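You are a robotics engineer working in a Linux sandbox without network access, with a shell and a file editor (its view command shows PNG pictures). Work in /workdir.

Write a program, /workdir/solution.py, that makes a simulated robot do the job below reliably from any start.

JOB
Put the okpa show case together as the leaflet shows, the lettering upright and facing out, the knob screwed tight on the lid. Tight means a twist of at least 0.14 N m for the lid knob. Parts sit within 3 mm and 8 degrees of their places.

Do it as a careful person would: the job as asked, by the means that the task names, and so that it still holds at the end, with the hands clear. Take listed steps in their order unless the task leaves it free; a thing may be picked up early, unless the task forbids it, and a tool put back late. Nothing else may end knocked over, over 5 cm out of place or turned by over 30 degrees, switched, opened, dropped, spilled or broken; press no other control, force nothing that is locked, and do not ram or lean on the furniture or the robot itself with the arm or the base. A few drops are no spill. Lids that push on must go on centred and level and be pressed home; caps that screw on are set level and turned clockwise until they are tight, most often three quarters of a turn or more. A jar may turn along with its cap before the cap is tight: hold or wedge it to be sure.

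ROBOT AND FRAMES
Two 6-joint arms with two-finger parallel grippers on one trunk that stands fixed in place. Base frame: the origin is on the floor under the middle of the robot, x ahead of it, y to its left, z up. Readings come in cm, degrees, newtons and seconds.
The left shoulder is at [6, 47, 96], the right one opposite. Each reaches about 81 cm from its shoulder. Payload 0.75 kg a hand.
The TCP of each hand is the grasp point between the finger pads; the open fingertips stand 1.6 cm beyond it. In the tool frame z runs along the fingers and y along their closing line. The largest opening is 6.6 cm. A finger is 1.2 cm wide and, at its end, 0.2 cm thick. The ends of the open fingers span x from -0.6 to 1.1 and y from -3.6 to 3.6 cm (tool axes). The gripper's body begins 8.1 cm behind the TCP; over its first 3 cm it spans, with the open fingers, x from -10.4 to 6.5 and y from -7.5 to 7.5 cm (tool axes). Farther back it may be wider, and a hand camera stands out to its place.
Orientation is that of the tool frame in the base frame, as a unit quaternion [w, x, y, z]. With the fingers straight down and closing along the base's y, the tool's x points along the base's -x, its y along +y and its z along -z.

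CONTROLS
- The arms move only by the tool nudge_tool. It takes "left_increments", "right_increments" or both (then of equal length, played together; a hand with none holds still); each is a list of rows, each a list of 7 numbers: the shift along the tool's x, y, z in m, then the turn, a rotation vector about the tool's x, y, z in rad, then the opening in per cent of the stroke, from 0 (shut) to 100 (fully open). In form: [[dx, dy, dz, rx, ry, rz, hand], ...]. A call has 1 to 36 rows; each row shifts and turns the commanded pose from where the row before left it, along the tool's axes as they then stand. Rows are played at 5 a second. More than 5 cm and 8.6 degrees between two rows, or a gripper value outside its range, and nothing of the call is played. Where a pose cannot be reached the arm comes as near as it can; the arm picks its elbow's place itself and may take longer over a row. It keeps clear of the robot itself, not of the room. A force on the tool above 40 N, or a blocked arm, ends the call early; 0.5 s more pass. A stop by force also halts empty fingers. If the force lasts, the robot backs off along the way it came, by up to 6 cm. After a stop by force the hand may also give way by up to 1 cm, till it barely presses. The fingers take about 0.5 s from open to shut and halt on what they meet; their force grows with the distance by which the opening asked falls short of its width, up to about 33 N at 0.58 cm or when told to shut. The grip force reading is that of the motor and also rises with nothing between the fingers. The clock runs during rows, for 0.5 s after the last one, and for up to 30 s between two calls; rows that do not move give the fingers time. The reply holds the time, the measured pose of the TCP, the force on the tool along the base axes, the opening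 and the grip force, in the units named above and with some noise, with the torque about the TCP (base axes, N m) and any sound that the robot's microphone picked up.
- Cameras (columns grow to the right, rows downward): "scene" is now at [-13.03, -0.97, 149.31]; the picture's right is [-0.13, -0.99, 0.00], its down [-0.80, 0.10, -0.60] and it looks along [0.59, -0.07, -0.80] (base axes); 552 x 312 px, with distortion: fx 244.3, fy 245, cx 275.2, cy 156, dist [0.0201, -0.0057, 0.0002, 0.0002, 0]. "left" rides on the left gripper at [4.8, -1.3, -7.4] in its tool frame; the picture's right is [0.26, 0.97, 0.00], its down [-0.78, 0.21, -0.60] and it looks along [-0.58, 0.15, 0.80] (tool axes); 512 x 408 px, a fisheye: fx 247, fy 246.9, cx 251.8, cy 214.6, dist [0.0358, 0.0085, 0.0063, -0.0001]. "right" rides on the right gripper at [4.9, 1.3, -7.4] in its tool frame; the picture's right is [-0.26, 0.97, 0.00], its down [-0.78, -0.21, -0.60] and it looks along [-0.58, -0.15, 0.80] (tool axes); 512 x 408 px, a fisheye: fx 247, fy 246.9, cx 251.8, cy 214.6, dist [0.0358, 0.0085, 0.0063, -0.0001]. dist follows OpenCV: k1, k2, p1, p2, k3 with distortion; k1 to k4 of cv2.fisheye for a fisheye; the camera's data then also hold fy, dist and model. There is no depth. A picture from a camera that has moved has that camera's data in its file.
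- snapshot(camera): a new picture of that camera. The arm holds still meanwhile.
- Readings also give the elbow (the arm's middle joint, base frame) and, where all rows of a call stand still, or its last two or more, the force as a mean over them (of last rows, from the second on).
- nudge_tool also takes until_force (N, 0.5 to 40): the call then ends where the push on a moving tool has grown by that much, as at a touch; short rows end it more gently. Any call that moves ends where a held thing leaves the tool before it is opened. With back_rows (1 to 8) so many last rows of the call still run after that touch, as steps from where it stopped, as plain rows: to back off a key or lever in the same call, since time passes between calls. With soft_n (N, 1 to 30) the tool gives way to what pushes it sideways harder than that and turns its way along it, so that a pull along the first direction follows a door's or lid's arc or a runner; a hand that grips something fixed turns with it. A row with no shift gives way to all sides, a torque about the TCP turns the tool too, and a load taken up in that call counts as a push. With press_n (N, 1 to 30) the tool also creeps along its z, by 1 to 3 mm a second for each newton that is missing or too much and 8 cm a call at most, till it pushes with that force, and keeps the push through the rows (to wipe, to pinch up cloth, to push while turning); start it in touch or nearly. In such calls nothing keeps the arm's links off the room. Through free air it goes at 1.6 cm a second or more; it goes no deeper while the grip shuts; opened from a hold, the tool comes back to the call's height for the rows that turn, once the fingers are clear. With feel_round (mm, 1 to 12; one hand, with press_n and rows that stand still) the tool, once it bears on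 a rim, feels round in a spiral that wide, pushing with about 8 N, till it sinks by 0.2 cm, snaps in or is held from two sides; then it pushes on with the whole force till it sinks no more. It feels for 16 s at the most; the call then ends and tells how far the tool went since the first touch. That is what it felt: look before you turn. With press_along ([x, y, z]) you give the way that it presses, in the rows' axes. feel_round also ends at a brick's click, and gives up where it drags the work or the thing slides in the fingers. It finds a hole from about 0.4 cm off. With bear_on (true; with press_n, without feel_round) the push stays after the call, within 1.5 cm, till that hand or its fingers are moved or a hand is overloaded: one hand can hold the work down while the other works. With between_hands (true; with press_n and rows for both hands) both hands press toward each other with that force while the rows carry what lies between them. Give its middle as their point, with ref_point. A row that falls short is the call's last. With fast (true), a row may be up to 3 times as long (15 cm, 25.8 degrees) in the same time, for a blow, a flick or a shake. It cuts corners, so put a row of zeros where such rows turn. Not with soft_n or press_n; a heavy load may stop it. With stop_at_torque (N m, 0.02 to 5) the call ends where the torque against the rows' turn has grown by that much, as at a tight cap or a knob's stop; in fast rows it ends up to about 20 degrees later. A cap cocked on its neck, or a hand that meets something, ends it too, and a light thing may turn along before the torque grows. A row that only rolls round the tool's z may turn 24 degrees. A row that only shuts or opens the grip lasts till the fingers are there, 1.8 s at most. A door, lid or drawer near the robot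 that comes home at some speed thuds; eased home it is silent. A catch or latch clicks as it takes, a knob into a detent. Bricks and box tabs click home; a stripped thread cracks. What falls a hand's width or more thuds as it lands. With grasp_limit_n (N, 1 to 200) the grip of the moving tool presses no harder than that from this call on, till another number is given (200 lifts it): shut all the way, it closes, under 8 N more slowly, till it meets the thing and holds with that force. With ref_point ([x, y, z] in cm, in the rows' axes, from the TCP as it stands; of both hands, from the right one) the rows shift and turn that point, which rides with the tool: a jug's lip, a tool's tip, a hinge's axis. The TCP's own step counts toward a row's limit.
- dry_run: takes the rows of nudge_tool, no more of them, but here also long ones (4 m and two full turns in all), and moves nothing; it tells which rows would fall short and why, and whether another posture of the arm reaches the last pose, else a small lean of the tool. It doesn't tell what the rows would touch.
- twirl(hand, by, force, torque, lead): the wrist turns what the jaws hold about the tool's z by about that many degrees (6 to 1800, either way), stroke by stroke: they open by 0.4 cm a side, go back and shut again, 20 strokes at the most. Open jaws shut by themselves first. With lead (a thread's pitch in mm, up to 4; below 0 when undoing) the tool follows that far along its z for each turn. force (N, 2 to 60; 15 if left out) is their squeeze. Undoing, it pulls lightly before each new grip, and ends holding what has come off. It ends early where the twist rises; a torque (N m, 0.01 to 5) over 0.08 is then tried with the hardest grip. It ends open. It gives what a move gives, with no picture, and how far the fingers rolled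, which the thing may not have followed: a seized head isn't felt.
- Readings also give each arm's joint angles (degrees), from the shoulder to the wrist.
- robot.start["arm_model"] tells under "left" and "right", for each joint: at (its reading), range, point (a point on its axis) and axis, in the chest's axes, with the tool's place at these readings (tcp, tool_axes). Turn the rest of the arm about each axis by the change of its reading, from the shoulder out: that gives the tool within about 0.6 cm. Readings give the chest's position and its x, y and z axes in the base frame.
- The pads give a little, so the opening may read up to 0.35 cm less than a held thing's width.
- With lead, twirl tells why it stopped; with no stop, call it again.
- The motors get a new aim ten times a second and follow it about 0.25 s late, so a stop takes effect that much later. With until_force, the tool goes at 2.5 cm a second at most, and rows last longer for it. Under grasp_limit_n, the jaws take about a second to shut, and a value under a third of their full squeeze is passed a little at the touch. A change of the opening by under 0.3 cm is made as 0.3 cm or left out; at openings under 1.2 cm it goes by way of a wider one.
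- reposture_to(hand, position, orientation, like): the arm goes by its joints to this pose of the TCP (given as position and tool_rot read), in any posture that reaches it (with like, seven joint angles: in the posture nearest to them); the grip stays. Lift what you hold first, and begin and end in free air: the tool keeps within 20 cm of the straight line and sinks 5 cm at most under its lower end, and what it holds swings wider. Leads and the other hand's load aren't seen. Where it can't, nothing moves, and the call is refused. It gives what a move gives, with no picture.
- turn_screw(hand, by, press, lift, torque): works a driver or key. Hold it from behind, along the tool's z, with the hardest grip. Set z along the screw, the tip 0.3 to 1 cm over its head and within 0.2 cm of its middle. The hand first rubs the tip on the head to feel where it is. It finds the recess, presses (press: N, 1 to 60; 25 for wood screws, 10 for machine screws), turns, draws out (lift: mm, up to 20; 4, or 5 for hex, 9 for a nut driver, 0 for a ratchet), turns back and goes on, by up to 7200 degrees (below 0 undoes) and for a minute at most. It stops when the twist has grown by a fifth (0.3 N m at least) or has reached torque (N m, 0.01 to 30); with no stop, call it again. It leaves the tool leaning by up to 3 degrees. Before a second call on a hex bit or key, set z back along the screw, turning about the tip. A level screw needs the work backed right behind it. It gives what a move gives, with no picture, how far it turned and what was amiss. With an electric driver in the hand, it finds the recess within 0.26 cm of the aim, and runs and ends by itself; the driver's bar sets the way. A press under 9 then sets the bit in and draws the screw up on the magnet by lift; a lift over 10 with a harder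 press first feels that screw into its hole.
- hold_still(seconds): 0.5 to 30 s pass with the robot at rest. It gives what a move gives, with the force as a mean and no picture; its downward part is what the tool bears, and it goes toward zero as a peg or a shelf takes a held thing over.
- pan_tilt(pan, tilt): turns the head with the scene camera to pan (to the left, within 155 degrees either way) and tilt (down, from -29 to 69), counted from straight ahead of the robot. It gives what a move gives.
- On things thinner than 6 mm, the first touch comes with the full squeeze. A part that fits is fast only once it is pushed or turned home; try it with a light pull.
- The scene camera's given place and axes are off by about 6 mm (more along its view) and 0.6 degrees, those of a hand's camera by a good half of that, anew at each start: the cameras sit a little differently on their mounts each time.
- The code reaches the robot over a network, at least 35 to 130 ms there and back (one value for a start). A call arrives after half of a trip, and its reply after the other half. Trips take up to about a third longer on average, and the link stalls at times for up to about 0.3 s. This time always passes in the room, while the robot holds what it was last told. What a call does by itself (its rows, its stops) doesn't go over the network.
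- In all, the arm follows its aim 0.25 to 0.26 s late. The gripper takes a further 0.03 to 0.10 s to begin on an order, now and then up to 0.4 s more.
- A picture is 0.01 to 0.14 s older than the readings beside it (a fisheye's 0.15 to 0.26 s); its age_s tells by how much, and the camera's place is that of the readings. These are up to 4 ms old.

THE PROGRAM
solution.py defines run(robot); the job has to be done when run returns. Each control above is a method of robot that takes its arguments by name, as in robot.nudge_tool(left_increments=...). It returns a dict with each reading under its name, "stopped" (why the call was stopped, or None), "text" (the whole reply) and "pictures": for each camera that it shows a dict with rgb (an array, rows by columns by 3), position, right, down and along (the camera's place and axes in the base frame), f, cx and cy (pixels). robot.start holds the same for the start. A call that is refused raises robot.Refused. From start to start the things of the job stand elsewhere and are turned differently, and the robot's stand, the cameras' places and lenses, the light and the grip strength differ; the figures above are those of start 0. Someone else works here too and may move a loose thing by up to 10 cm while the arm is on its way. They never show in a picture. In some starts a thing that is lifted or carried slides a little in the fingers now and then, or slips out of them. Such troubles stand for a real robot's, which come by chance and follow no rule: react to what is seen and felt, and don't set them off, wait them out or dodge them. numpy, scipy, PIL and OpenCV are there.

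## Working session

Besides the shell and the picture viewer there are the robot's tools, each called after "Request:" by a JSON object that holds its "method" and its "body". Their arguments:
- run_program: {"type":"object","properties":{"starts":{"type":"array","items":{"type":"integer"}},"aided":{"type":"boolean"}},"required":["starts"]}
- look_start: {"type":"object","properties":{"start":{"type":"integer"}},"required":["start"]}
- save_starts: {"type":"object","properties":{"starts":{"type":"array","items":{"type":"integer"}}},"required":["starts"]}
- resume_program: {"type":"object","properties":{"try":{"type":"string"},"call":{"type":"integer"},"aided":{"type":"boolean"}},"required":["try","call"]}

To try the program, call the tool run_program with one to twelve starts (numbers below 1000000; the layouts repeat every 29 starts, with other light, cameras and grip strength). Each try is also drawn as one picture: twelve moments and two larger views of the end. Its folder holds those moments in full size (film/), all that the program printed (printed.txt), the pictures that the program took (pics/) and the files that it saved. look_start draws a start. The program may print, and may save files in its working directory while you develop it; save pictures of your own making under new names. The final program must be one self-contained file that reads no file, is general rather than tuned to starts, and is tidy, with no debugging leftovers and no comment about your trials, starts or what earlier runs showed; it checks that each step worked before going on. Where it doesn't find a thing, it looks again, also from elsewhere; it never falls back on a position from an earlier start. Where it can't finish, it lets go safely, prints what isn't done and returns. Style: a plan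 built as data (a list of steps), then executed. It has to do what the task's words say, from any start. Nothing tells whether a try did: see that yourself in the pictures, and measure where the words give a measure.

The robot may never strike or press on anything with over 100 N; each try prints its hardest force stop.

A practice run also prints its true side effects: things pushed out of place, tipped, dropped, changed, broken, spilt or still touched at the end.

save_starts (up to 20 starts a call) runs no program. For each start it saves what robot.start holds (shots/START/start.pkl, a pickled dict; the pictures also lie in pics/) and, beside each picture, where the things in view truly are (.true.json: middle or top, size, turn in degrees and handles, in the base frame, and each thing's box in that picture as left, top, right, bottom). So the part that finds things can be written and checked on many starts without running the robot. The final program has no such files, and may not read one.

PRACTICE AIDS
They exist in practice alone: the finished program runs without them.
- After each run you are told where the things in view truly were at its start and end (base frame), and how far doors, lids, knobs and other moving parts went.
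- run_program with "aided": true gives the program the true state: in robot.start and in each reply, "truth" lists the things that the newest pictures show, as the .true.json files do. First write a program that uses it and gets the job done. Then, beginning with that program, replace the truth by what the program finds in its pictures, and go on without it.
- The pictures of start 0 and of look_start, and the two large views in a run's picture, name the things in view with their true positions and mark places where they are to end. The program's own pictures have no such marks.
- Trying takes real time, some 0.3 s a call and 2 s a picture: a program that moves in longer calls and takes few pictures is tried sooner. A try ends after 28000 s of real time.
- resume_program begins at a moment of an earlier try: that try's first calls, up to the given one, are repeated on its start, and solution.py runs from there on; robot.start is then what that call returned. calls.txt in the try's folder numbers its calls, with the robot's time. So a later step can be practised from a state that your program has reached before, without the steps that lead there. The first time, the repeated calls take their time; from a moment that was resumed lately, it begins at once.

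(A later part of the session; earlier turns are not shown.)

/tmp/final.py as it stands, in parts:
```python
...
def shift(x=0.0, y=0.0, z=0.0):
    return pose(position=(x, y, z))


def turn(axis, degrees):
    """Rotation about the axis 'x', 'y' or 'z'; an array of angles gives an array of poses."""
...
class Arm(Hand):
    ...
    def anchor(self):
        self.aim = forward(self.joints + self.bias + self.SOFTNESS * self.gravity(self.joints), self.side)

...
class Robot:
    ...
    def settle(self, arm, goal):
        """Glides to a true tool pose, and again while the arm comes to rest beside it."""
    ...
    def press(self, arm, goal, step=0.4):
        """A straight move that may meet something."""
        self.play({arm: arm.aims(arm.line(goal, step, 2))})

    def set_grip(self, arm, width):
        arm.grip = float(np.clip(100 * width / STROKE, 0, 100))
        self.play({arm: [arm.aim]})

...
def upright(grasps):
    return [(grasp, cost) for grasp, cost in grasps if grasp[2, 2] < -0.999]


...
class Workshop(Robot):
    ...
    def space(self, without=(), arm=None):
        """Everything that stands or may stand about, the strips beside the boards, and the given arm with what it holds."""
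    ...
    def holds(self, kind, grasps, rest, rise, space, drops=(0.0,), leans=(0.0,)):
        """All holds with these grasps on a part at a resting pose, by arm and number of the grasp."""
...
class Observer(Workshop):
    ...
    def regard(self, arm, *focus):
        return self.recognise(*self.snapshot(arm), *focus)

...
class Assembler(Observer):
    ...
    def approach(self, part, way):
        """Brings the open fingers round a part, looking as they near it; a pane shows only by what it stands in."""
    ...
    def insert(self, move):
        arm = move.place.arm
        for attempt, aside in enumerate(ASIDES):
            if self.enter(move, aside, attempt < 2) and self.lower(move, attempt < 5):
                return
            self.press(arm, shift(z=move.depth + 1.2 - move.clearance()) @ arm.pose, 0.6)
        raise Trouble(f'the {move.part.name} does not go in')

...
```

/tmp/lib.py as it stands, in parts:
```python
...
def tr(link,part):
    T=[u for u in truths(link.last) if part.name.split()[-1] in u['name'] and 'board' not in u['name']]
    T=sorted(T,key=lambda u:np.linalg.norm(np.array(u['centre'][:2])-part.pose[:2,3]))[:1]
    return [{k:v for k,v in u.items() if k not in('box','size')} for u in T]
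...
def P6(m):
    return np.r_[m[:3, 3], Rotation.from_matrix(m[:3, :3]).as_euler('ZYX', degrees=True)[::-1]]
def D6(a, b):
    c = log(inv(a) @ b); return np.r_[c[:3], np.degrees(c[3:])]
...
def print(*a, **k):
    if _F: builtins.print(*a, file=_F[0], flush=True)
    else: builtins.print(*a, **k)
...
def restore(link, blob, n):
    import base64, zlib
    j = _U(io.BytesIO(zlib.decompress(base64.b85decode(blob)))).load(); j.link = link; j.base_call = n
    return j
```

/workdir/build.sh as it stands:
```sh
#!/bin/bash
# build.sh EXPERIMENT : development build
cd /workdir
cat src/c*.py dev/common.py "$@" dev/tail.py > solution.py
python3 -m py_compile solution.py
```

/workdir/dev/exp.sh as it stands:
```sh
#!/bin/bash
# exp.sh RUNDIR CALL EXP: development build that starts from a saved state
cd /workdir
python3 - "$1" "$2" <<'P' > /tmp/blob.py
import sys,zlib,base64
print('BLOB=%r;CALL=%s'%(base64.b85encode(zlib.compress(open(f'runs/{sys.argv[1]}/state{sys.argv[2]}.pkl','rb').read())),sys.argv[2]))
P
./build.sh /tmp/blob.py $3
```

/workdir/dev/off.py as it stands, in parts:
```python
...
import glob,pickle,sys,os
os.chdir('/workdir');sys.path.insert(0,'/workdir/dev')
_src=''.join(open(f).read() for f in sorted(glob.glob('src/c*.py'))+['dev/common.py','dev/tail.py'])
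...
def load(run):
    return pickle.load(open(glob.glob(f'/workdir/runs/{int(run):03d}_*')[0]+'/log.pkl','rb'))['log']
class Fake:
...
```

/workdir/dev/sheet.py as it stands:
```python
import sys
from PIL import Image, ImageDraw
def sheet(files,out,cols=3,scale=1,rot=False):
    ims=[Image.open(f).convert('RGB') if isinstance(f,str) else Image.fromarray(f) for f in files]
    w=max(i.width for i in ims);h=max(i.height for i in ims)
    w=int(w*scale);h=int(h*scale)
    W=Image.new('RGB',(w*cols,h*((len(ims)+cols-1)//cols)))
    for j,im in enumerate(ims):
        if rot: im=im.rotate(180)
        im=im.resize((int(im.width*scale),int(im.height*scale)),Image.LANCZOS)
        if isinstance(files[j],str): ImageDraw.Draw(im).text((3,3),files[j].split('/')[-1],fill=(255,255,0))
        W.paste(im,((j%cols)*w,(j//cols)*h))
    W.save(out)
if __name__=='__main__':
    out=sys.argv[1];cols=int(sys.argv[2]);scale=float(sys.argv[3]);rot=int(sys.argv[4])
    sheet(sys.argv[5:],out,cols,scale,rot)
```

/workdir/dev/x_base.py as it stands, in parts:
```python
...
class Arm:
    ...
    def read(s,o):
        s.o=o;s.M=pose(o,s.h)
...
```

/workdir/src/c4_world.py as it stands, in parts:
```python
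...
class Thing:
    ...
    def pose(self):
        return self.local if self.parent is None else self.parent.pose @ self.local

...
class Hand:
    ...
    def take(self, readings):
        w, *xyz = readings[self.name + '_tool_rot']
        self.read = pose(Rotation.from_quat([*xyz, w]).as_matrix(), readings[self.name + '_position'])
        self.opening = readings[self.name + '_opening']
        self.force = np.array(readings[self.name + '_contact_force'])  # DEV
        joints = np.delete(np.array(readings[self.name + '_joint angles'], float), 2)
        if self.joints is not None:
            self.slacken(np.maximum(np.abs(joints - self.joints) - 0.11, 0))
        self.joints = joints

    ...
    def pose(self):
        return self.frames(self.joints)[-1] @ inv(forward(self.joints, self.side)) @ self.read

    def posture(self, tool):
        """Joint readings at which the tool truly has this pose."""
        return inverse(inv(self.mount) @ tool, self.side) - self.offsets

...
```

View /workdir/pics/a.png

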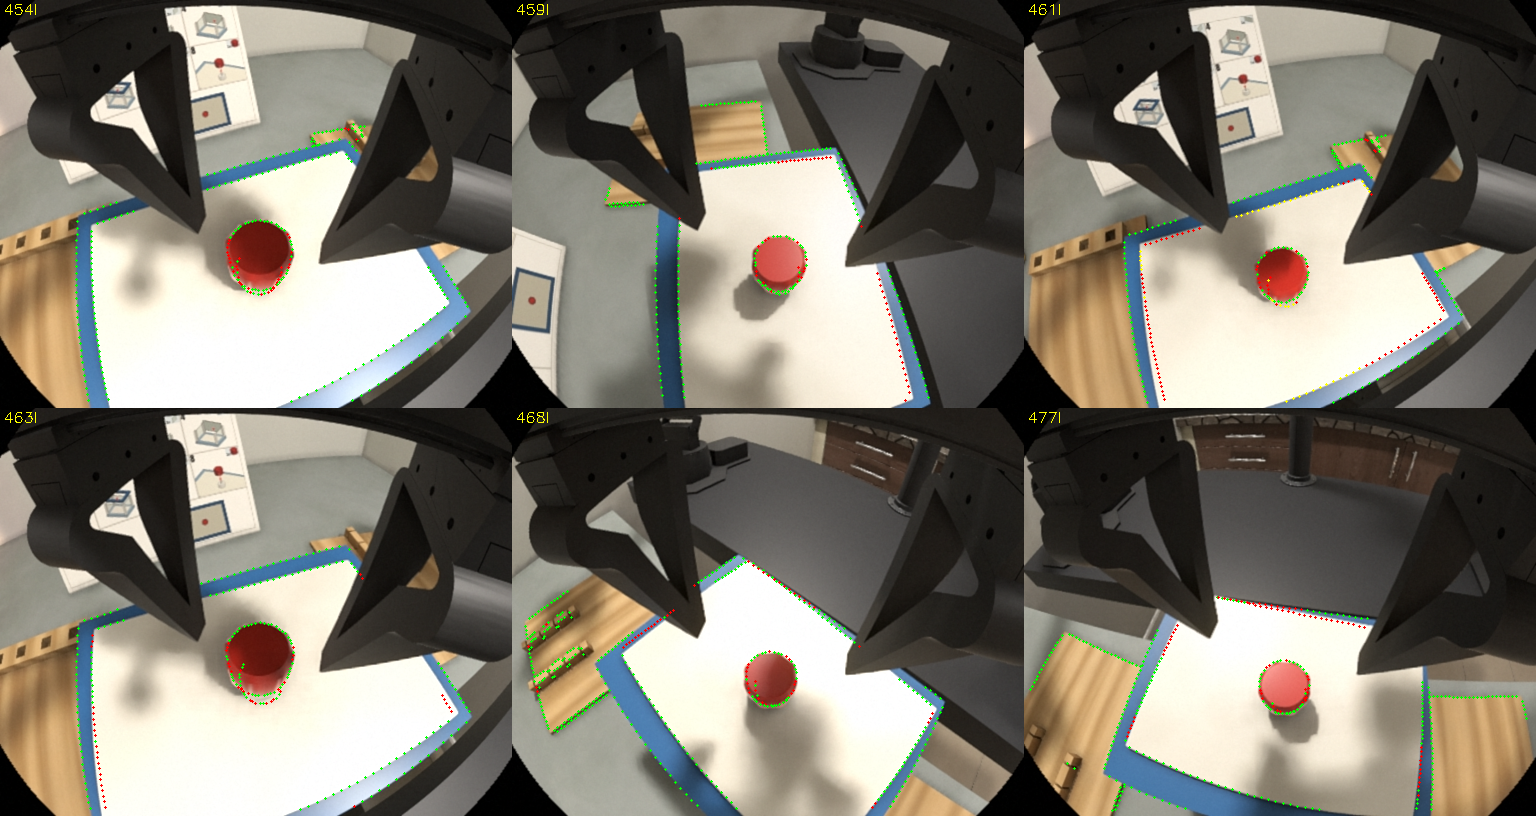

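```bash
cd /workdir; export OMP_NUM_THREADS=1; cat > /tmp/a.py <<'E'
import sys; sys.path.insert(0,'/workdir/dev')
from off import *
import re
rows=[]
def rd(o,h):
    w,*x=o[h+'_tool_rot'];return pose(Rotation.from_quat([*x,w]).as_matrix(),o[h+'_position'])
for run in sorted(glob.glob('runs/02[5678]_start*')):
    log=pickle.load(open(run+'/log.pkl','rb'))['log'];k=0;out=run[5:].replace('start','')
    for n,(nm,kw,o) in enumerate(log):
        if nm=='twirl':
            h=kw['hand'];p=log[n-1][2];a,b=rd(p,h),rd(o,h)
            d=b[:3,3]-a[:3,3];t=np.degrees(np.arccos(min(1,a[:3,2]@b[:3,2])))
            rows.append((run,k,np.hypot(*d[:2]),d[2],t,o['t']-p['t'],p[h+'_joint angles'][6],o[h+'_joint angles'][6],p[h+'_joint angles'][3]))
            if k==0: out+=' %s el%.0f j6 %.0f bend %.0f f%s'%(h[0],p[h+'_joint angles'][3],p[h+'_joint angles'][6],p[h+'_joint angles'][5],np.round(p[h+'_contact_force']).astype(int))
            if k<2: out+=' | %.1f dz%.1f t%.1f'%rows[-1][2:5]
            k+=1
    if k: print(out)
E
python3 /tmp/a.py
```

```text
025_29 l el51 j6 15 bend 89 f[-4  5 -2] | 0.3 dz-0.6 t0.6 | 0.1 dz-0.4 t0.8
025_30 r el66 j6 -16 bend 83 f[ 0 -1  1] | 0.1 dz-0.1 t0.6 | 0.1 dz-0.7 t0.1
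025_31 l el63 j6 18 bend 85 f[ 3 -3  1] | 0.1 dz-0.8 t0.4 | 0.2 dz-1.7 t1.1
025_32 r el67 j6 -18 bend 82 f[0 0 2] | 0.1 dz-0.3 t0.6 | 0.2 dz-0.2 t0.9
025_33 l el61 j6 12 bend 84 f[-1  0  1] | 0.2 dz-1.0 t1.1 | 0.2 dz-0.1 t1.2
025_34 l el45 j6 16 bend 91 f[-5  5 -2] | 0.3 dz-1.4 t0.3 | 0.1 dz0.0 t0.3
025_37 r el58 j6 -23 bend 85 f[-4 -5 -1] | 0.1 dz-0.3 t0.8 | 0.2 dz-0.4 t0.8
025_38 l el64 j6 18 bend 84 f[0 1 1] | 0.1 dz0.0 t1.2 | 0.4 dz0.3 t1.0
025_39 r el54 j6 -19 bend 89 f[5 6 1] | 0.3 dz-1.0 t1.4 | 0.3 dz-0.1 t0.8
026_41 r el79 j6 -18 bend 81 f[0 0 1] | 0.5 dz0.1 t0.9 | 0.5 dz-0.5 t0.9
026_42 l el60 j6 21 bend 89 f[1 0 1] | 0.1 dz-0.7 t1.1 | 0.2 dz-1.1 t0.9
026_43 l el60 j6 13 bend 85 f[1 0 1] | 0.6 dz-0.8 t1.4 | 0.3 dz-0.9 t1.4
026_44 r el62 j6 -20 bend 87 f[1 1 2] | 0.2 dz-0.6 t1.7 | 0.4 dz-0.5 t1.6
026_45 l el58 j6 13 bend 86 f[0 1 0] | 0.1 dz0.6 t1.4 | 0.5 dz-1.7 t0.2
026_47 r el54 j6 -28 bend 90 f[-3 -4 -1] | 0.1 dz0.2 t0.4 | 0.1 dz-1.9 t1.2
026_48 l el53 j6 26 bend 88 f[-3  2  0] | 0.2 dz-0.2 t0.6 | 0.2 dz-0.9 t1.0
026_49 l el46 j6 21 bend 92 f[-4  5 -1] | 0.3 dz-1.4 t1.8 | 0.1 dz-0.4 t0.8
026_50 r el54 j6 -26 bend 87 f[-3 -4 -1] | 0.6 dz-0.1 t0.6 | 0.5 dz-0.3 t1.4
026_51 r el56 j6 -16 bend 87 f[-3 -4  0] | 0.2 dz-0.1 t0.7 | 0.2 dz-1.1 t0.7
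026_52 r el65 j6 -24 bend 82 f[ 2  3 -2] | 0.5 dz0.2 t0.8 | 0.2 dz0.5 t1.1
027_53 l el57 j6 16 bend 85 f[ 4 -5  0] | 0.3 dz-0.9 t0.2 | 0.1 dz0.0 t1.0
027_55 l el58 j6 16 bend 86 f[0 0 2] | 0.1 dz-0.6 t0.5 | 0.2 dz-0.4 t0.4
027_56 l el42 j6 11 bend 93 f[-4  4  0] | 0.3 dz-2.1 t0.7 | 0.4 dz-1.2 t1.5
027_57 r el63 j6 -18 bend 85 f[1 0 1] | 0.3 dz-0.4 t1.1 | 0.4 dz-0.8 t0.7
027_58 l el49 j6 15 bend 89 f[-4  5 -2] | 0.3 dz-2.2 t0.6 | 0.2 dz-1.0 t1.1
027_59 r el67 j6 -16 bend 82 f[1 0 1] | 0.1 dz-0.4 t0.5 | 0.6 dz-1.1 t1.5
027_60 l el63 j6 19 bend 85 f[ 3 -3  0] | 0.4 dz-0.0 t1.2 | 0.4 dz-0.6 t1.1
027_61 r el65 j6 -17 bend 83 f[0 2 1] | 0.5 dz-0.2 t0.2 | 0.3 dz0.5 t0.7
027_62 l el60 j6 14 bend 85 f[0 0 2] | 0.2 dz-0.0 t1.4 | 0.2 dz-0.4 t1.2
027_63 l el41 j6 17 bend 93 f[-5  5 -1] | 0.1 dz0.2 t1.0 | 0.4 dz-1.4 t0.9
027_75 l el56 j6 19 bend 87 f[-4  4 -1] | 0.2 dz0.1 t0.3 | 0.3 dz-0.4 t0.3
028_64 r el58 j6 -24 bend 88 f[0 0 1] | 0.3 dz-2.1 t2.1 | 0.0 dz-0.3 t2.0
028_65 r el43 j6 -22 bend 93 f[-4 -5 -2] | 0.3 dz-1.6 t1.7 | 0.3 dz-1.2 t1.0
028_66 r el60 j6 -22 bend 84 f[3 4 0] | 0.1 dz0.2 t0.8 | 0.4 dz-0.5 t1.3
028_67 l el61 j6 13 bend 86 f[ 1  0 -2] | 0.2 dz-1.1 t1.1 | 0.1 dz-0.6 t0.3
028_68 r el50 j6 -20 bend 91 f[-4 -5 -2] | 0.4 dz0.3 t0.8 | 0.2 dz-1.7 t0.7
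028_69 l el53 j6 14 bend 89 f[-4  5 -1] | 0.3 dz-0.5 t0.5 | 0.2 dz-0.6 t0.5
028_70 r el77 j6 -17 bend 81 f[0 0 1] | 0.3 dz-0.2 t1.3 | 0.3 dz0.0 t1.1
028_71 l el61 j6 22 bend 88 f[1 0 2] | 0.6 dz-0.5 t1.8 | 0.3 dz-0.4 t1.1
028_72 l el62 j6 28 bend 84 f[0 0 2] | 0.5 dz0.4 t1.3 | 0.4 dz-0.7 t1.0
028_73 r el62 j6 -18 bend 87 f[-3 -3  0] | 0.2 dz-0.0 t0.6 | 0.3 dz-1.7 t0.9
028_74 l el58 j6 27 bend 86 f[1 0 2] | 0.5 dz-0.8 t1.4 | 0.3 dz-1.2 t0.5
028_83 l el55 j6 18 bend 90 f[-2  5 -1] | 0.3 dz-0.6 t0.2 | 0.2 dz-1.1 t1.0
```

```bash
cd /workdir; cat > dev/k1.py <<'E'
def roll(job, arm, by, step, **options):
    count = int(np.ceil(abs(by) / step))
    before = arm.joints[5]
    reply = job.take(job.link.nudge_tool(**{arm.name + '_increments': [[0, 0, 0, 0, 0, float(np.radians(by / count)), arm.grip]] * count + [[0] * 6 + [arm.grip]] * 2}, **options))
    arm.aim = arm.aim @ turn('z', by)
    if reply['stopped']: arm.anchor()
    print('roll', by, reply['stopped'], 'j6', before, arm.joints[5], 'f', arm.force, 'tq', reply[arm.name + '_ft_torque'], 'o', arm.opening, reply[arm.name + '_gripper_force'], 't', reply['t'], arm.read[:3, 3])
    return reply['stopped']
def main(link):
    job = restore(link, BLOB, CALL); knob = job.knob
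    print(link.log[0][2].keys())
    ways = job.holds(knob.kind, upright(knob.kind.grasps), knob.pose, 0, job.space([knob])).values()
    way = min(ways, key=lambda way: way.cost + abs(way.arm.posture(way.tool(knob.pose))[5] - 20 * way.arm.side) / 100)
    arm = way.arm
    job.approach(knob, way)
    def tool(j6):
        t = way.tool(knob.pose)
        return t @ turn('z', j6 + arm.side * arm.posture(t)[5])
    def show():
        job.regard(arm, knob)
        print('   truth', [(t['centre'], t['yaw'], t['tilt']) for p in (knob, job.lid, job.plinth) for t in tr(link, p)], 'est', P6(knob.local)[:3], D6(knob.pose @ shift(z=way.grasp[2, 3]), arm.pose)[:3])
    for stroke in range(8):
        now = -arm.side * arm.joints[5]
        roll(job, arm, -140 - now, 24)
        show()
        job.settle(arm, tool(-140))
        arm.grip = 0.0
        job.take(link.nudge_tool(**{arm.name + '_increments': [[0] * 7] * 2}, grasp_limit_n=10))
        print('shut', arm.opening, arm.force)
        job.press(arm, shift(z=-0.3) @ arm.pose)
        print('pressed', arm.force)
        stop = roll(job, arm, 280, 16, stop_at_torque=0.12)
        if stop: break
        job.set_grip(arm, 5.4)
        show()
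    for k in range(3):
        job.set_grip(arm, 5.4)
        show()
        roll(job, arm, -60 + arm.side * arm.joints[5], 24)
        job.settle(arm, tool(-60))
        arm.grip = 0.0
        job.take(link.nudge_tool(**{arm.name + '_increments': [[0] * 7] * 2}, grasp_limit_n=200))
        job.press(arm, shift(z=-0.3) @ arm.pose)
        roll(job, arm, 100, 3, stop_at_torque=0.25)
        r = link.hold_still(seconds=1); print('held', r[arm.name + '_ft_torque'])
    job.set_grip(arm, 5.4)
    show()
E
dev/exp.sh 028_start71 449 dev/k1.py
```

```text
(no output)
```

Request:
{"method": "resume_program", "body": {"try": "028_start71", "call": 449, "aided": true}}

```text
start 71: the program ran to its end; ended at 904 s after 75 calls; force stops 0; side effects: none; picture: runs/029_start71/film.png
truly, at the start (base frame, cm): show case plinth middle [47.4, 4.2, 75.3], turned 81.0 degrees; corner post middle [54.3, 46.0, 82.6], turned 90.0 degrees; corner post middle [54.4, 40.0, 82.6], turned -90.0 degrees; corner post middle [54.4, 34.0, 82.6], turned -180.0 degrees; corner post middle [54.4, 28.0, 82.6], turned 0.0 degrees; top frame middle [36.4, 35.4, 75.8], turned -90.0 degrees; lettered pane middle [46.7, -30.8, 81.2], turned -96.0 degrees; short pane middle [50.4, -31.2, 81.2], turned -96.0 degrees; short pane middle [54.1, -31.6, 81.2], turned -96.0 degrees; long plain pane middle [57.7, -31.9, 81.2], turned -96.0 degrees; show case lid middle [35.3, -29.7, 76.8], turned -96.0 degrees; lid knob middle [36.4, 34.9, 76.1], turned 90.0 degrees; pane board middle [43.1, -30.5, 75.5], turned -96.0 degrees; yellow t-shirt middle [60.0, 64.4, 77.5], its own corners (two of the hem, then the upper outer ends) [[59.5, 56.3, 74.2], [57.7, 63.9, 74.1], [69.8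, 66.0, 74.1], [52.7, 58.3, 74.3]], the middle of its top edge [65.3, 73.6, 74.2], 17% lying open
truly, at the end (base frame, cm): show case plinth middle [32.9, 4.1, 75.3], turned 89.0 degrees; corner post middle [40.8, -7.6, 82.3], turned 90.0 degrees; corner post middle [24.8, -7.3, 82.4], turned -2.0 degrees; corner post middle [25.1, 15.7, 82.3], turned -90.0 degrees; top frame middle [32.9, 4.1, 90.2], turned 89.0 degrees; lettered pane middle [25.0, 4.3, 82.9], turned -91.0 degrees; short pane middle [32.7, -7.5, 82.9], turned -1.0 degrees; show case lid middle [33.0, 4.2, 92.3], turned 89.0 degrees; lid knob middle [33.0, 4.2, 94.3], turned 75.0 degrees; pane board middle [43.1, -30.5, 75.5], turned -96.0 degrees; post board middle [41.9, 35.4, 75.3], turned -90.0 degrees
```

```bash
cd /workdir; grep -v "^   see\|^   wide" runs/029_start71/dev.txt | cut -c1-215
```

```text
dict_keys(['stopped', 'text', 't', 'left_position', 'left_tool_rot', 'left_contact_force', 'left_ft_torque', 'left_opening', 'left_gripper_force', 'left_joint angles', 'left_elbow', 'right_position', 'right_tool_rot
  at grasp [ 0.01 -0.14  0.14  0.02  0.12 -0.1 ] [0.12 0.07 0.08 0.3  0.23 1.01]
roll -118.4 None j6 21.6 139.1 f [ 0.4 -1.6  0.1] tq [0.02, 0.0, -0.01] o 5.37 0.0 t 799.0 [33.35  4.77 94.69]
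   truth [([32.8, 4.1, 94.7], 76.0, 0), ([32.8, 4.1, 92.3], 89.0, 0), ([32.9, 4.1, 75.3], 89.0, 0)] est [-0.11 -0.    3.09] [ 0.19 -0.11 -0.75]
shut 3.26 [ 2.2 -2.8  0.3]
pressed [ 0.7 -2.6  8.9]
roll 280 None j6 139.9 -139.6 f [ 0.6 -2.1  5.2] tq [0.0, 0.07, 0.08] o 3.2 7.8 t 808.9 [33.17  4.87 95.37]
   truth [([32.8, 4.1, 94.7], 161.0, 0), ([32.8, 4.1, 92.3], 89.0, 0), ([32.9, 4.1, 75.3], 89.0, 0)] est [-0.02 -0.01  3.09] [0.03 0.04 0.06]
roll -279.6 None j6 -139.6 139.1 f [-1.2  1.   0.7] tq [-0.02, 0.01, -0.05] o 5.41 0.1 t 814.1 [33.16  5.04 95.25]
   truth [([32.8, 4.1, 94.7], 161.0, 0), ([32.8, 4.1, 92.3], 89.0, 0), ([32.9, 4.1, 75.3], 89.0, 0)] est [-0.03 -0.06  3.06] [-0.08  0.07 -0.08]
shut 3.26 [-0.8  1.6 -0.2]
pressed [ 0.8 -2.8  9.7]
roll 280 None j6 140.1 -139.4 f [-1.9  1.8  2.9] tq [-0.13, -0.04, 0.08] o 3.26 7.8 t 824.0 [33.22  4.9  95.15]
   truth [([32.8, 4.1, 94.6], -119.0, 0), ([32.8, 4.1, 92.3], 89.0, 0), ([32.9, 4.1, 75.3], 89.0, 0)] est [-0.02  0.    3.05] [-0.11  0.01 -0.23]
roll -279.4 None j6 -139.4 139.2 f [ 1.5 -2.4  0.7] tq [0.02, 0.03, -0.08] o 5.37 0.1 t 829.4 [33.23  4.86 94.71]
   truth [([32.8, 4.1, 94.6], -119.0, 0), ([32.8, 4.1, 92.3], 89.0, 0), ([32.9, 4.1, 75.3], 89.0, 0)] est [-0.06  0.    3.05] [ 0.04 -0.08 -0.57]
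shut 3.37 [-0.1  0.9 -0.1]
pressed [ 1.8 -2.1  7.5]
roll 280 None j6 139.9 -139.8 f [-0.8  0.5  3.1] tq [-0.11, 0.04, 0.05] o 3.37 9.5 t 838.9 [33.23  4.95 95.45]
   truth [([32.9, 4.1, 94.5], -39.0, 0), ([32.9, 4.1, 92.3], 89.0, 0), ([32.9, 4.1, 75.3], 89.0, 0)] est [ 0.04 -0.09  3.04] [-0.04  0.11  0.19]
roll -280.0 None j6 -140.0 139.7 f [ 0.1 -0.3  1.6] tq [-0.01, 0.01, -0.03] o 5.34 0.0 t 843.6 [33.22  5.03 95.11]
   truth [([32.9, 4.1, 94.5], -39.0, 0), ([32.9, 4.1, 92.3], 89.0, 0), ([32.9, 4.1, 75.3], 89.0, 0)] est [ 0.03 -0.01  3.02] [-0.14  0.14 -0.25]
shut 3.33 [-1.6  2.8 -0.1]
pressed [ 2.1 -1.1  7.6]
roll 280 None j6 140.0 -140.0 f [ 0.5 -0.9  5.2] tq [0.12, -0.01, 0.07] o 3.33 8.4 t 853.1 [33.39  4.88 95.19]
   truth [([32.9, 4.1, 94.4], 42.0, 0), ([32.9, 4.1, 92.3], 89.0, 0), ([32.9, 4.1, 75.3], 89.0, 0)] est [0.03 0.01 3.02] [0.01 0.09 0.01]
roll -280.1 None j6 -140.1 139.5 f [ 0.8 -0.5  0.7] tq [0.04, -0.03, -0.04] o 5.44 0.1 t 858.1 [33.33  4.91 94.95]
   truth [([32.9, 4.1, 94.4], 42.0, 0), ([32.9, 4.1, 92.3], 89.0, 0), ([32.9, 4.1, 75.3], 89.0, 0)] est [ 0.04 -0.01  3.02] [ 0.01 -0.05 -0.2 ]
shut 3.23 [-2.5  4.4  0.3]
pressed [ 1.  -2.1  7.6]
roll 280 None j6 139.9 -140.0 f [ 0.7 -2.5  5.2] tq [0.18, 0.02, 0.11] o 3.2 8.4 t 867.3 [33.37  4.94 95.03]
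   truth [([32.9, 4.1, 94.3], 126.0, 0), ([32.9, 4.1, 92.3], 89.0, 0), ([32.9, 4.1, 75.3], 89.0, 0)] est [0.   0.05 3.02] [-0.04  0.03 -0.11]
roll -280.1 None j6 -140.1 139.1 f [-0.3  0.1  0.7] tq [0.04, 0.04, -0.05] o 5.41 0.1 t 872.5 [33.3   5.06 94.84]
   truth [([32.9, 4.1, 94.3], 126.0, 0), ([32.9, 4.1, 92.3], 89.0, 0), ([32.9, 4.1, 75.3], 89.0, 0)] est [-0.04  0.02  3.02] [-0.06  0.01 -0.18]
shut 3.3 [-0.8  1.5  0.1]
pressed [ 1.9 -2.4  8.8]
  !! 51 nudge_tool stopped in row 7 (left hand): the torque grew by the amount asked; the commanded pose is now the measured one ['stopped in row 7 (left hand): the torque grew by the amount asked; the commanded pos
roll 280 stopped in row 7 (left hand): the torque grew by the amount asked; the commanded pose is now the measured one j6 139.5 58.6 f [ 1.2 -2.2  3.3] tq [0.02, 0.05, -0.19] o 3.2 9.2 t 878.7 [33.41  4.87 94.69]
   truth [([33.0, 4.1, 94.3], 74.0, 0), ([33.0, 4.1, 92.3], 88.0, 0), ([32.9, 4.1, 75.3], 89.0, 0)] est [0.01 0.03 3.01] [-0.01  0.01 -0.38]
roll -1.1000000000000014 None j6 58.9 60.1 f [-1.9  2.4 -1.2] tq [-0.06, 0.01, -0.03] o 5.41 0.0 t 881.4 [33.43  5.03 94.73]
  !! 58 nudge_tool stopped in row 3 (left hand): the torque grew by the amount asked; the commanded pose is now the measured one ['stopped in row 3 (left hand): the torque grew by the amount asked; the commanded pos
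roll 100 stopped in row 3 (left hand): the torque grew by the amount asked; the commanded pose is now the measured one j6 60.6 58.9 f [-1.4  1.9 -0.2] tq [-0.34, 0.05, -0.15] o 3.16 33.6 t 886.0 [33.44  4.95 95.07]
held [-0.24, 0.06, -0.14]
   truth [([32.9, 4.2, 94.3], 75.0, 0), ([32.9, 4.2, 92.3], 89.0, 0), ([32.9, 4.1, 75.3], 89.0, 0)] est [-0.02  0.01  3.  ] [ 0.14 -0.11 -0.02]
roll -0.8999999999999986 None j6 59.1 59.7 f [-0.8  0.4  0. ] tq [-0.07, 0.0, -0.06] o 5.37 0.0 t 890.2 [33.47  4.94 95.07]
  !! 65 nudge_tool stopped in row 3 (left hand): the torque grew by the amount asked; the commanded pose is now the measured one ['stopped in row 3 (left hand): the torque grew by the amount asked; the commanded pos
roll 100 stopped in row 3 (left hand): the torque grew by the amount asked; the commanded pose is now the measured one j6 60.0 58.4 f [ 1.8 -2.5  1.7] tq [0.18, 0.08, -0.21] o 3.16 32.6 t 893.6 [33.59  4.98 95.05]
held [-0.19, 0.01, -0.07]
   truth [([32.9, 4.2, 94.3], 75.0, 0), ([32.9, 4.2, 92.3], 89.0, 0), ([32.9, 4.1, 75.3], 89.0, 0)] est [0.03 0.09 3.  ] [0.08 0.08 0.03]
roll -1.2999999999999972 None j6 58.7 60.0 f [ 0.8 -1.   0.9] tq [0.02, 0.02, -0.06] o 5.37 0.1 t 897.8 [33.57  5.04 95.08]
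  !! 72 nudge_tool stopped in row 3 (left hand): the torque grew by the amount asked; the commanded pose is now the measured one ['stopped in row 3 (left hand): the torque grew by the amount asked; the commanded pos
roll 100 stopped in row 3 (left hand): the torque grew by the amount asked; the commanded pose is now the measured one j6 60.1 58.8 f [-0.2  0.5  0.3] tq [-0.2, -0.03, -0.13] o 3.16 32.7 t 901.0 [33.62  5.02 95.08]
held [-0.22, -0.01, -0.05]
   truth [([33.0, 4.2, 94.3], 75.0, 0), ([33.0, 4.2, 92.3], 89.0, 0), ([32.9, 4.1, 75.3], 89.0, 0)] est [0.02 0.05 3.  ] [ 0.17 -0.02 -0.03]
```

```bash
cd /workdir && ls && ls src dev && wc -l src/*.py && cat dev/k1.py
```

```text
__pycache__
build.sh
dev
pics
runs
shots
solution.py
src
src_v1
src_v2
src_v3
src_v4
src_v5
src_v6
start0
dev:
a1.py
a10.py
a2.py
a3.py
a4.py
a5.py
a6.py
a7.py
a8.py
a9.py
b1.py
b2.py
b3.py
b4.py
b5.py
b6.py
b7.py
b8.py
b9.py
c1.py
c2.py
c3.py
c4.py
c5.py
c6.py
c7.py
calls.py
common.py
d1.py
d2.py
d3.py
e1.py
e2.py
e3.py
e4.py
exp.sh
f1.py
f2.py
f3.py
f4.py
f5.py
final.py
g1.py
h1.py
h2.py
h3.py
h4.py
h5.py
i1.py
i2.py
i3.py
j1.py
j2.py
j3.py
j4.py
j5.py
j6.py
j7.py
j8.py
j9.py
k1.py
k2.py
k3.py
k4.py
k5.py
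layouts.py
ls.py
lv.py
m1.py
m2.py
m3.py
m4.py
m5.py
moved.py
n1.py
n2.py
n3.py
n4.py
off.py
plot.py
r1.py
r2.py
r3.py
rec.py
replay.py
s1.py
s2.py
sheet.py
snap.py
tail.py
tb.sh
tru.py
tw.py
v0.py
v1.py
x1.py
x2.py
x3.py
x_base.py
y1.py
y2.py
y3.py
z1.py

src:
c1_geometry.py
c2_shapes.py
c3_vision.py
c4_world.py
c5_arm.py
c6_planning.py
c7_finding.py
c8_job.py
c9_skills.py
   181 src/c1_geometry.py
   183 src/c2_shapes.py
   218 src/c3_vision.py
   206 src/c4_world.py
   133 src/c5_arm.py
   323 src/c6_planning.py
   144 src/c7_finding.py
   447 src/c8_job.py
   447 src/c9_skills.py
  2282 total
def roll(job, arm, by, step, **options):
    count = int(np.ceil(abs(by) / step))
    before = arm.joints[5]
    reply = job.take(job.link.nudge_tool(**{arm.name + '_increments': [[0, 0, 0, 0, 0, float(np.radians(by / count)), arm.grip]] * count + [[0] * 6 + [arm.grip]] * 2}, **options))
    arm.aim = arm.aim @ turn('z', by)
    if reply['stopped']: arm.anchor()
    print('roll', by, reply['stopped'], 'j6', before, arm.joints[5], 'f', arm.force, 'tq', reply[arm.name + '_ft_torque'], 'o', arm.opening, reply[arm.name + '_gripper_force'], 't', reply['t'], arm.read[:3, 3])
    return reply['stopped']
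def main(link):
    job = restore(link, BLOB, CALL); knob = job.knob
    print(link.log[0][2].keys())
    ways = job.holds(knob.kind, upright(knob.kind.grasps), knob.pose, 0, job.space([knob])).values()
    way = min(ways, key=lambda way: way.cost + abs(way.arm.posture(way.tool(knob.pose))[5] - 20 * way.arm.side) / 100)
    arm = way.arm
    job.approach(knob, way)
    def tool(j6):
        t = way.tool(knob.pose)
        return t @ turn('z', j6 + arm.side * arm.posture(t)[5])
    def show():
        job.regard(arm, knob)
        print('   truth', [(t['centre'], t['yaw'], t['tilt']) for p in (knob, job.lid, job.plinth) for t in tr(link, p)], 'est', P6(knob.local)[:3], D6(knob.pose @ shift(z=way.grasp[2, 3]), arm.pose)[:3])
    for stroke in range(8):
        now = -arm.side * arm.joints[5]
        roll(job, arm, -140 - now, 24)
        show()
        job.settle(arm, tool(-140))
        arm.grip = 0.0
        job.take(link.nudge_tool(**{arm.name + '_increments': [[0] * 7] * 2}, grasp_limit_n=10))
        print('shut', arm.opening, arm.force)
        job.press(arm, shift(z=-0.3) @ arm.pose)
        print('pressed', arm.force)
        stop = roll(job, arm, 280, 16, stop_at_torque=0.12)
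        if stop: break
        job.set_grip(arm, 5.4)
        show()
    for k in range(3):
        job.set_grip(arm, 5.4)
        show()
        roll(job, arm, -60 + arm.side * arm.joints[5], 24)
        job.settle(arm, tool(-60))
        arm.grip = 0.0
        job.take(link.nudge_tool(**{arm.name + '_increments': [[0] * 7] * 2}, grasp_limit_n=200))
        job.press(arm, shift(z=-0.3) @ arm.pose)
        roll(job, arm, 100, 3, stop_at_torque=0.25)
        r = link.hold_still(seconds=1); print('held', r[arm.name + '_ft_torque'])
    job.set_grip(arm, 5.4)
    show()
```

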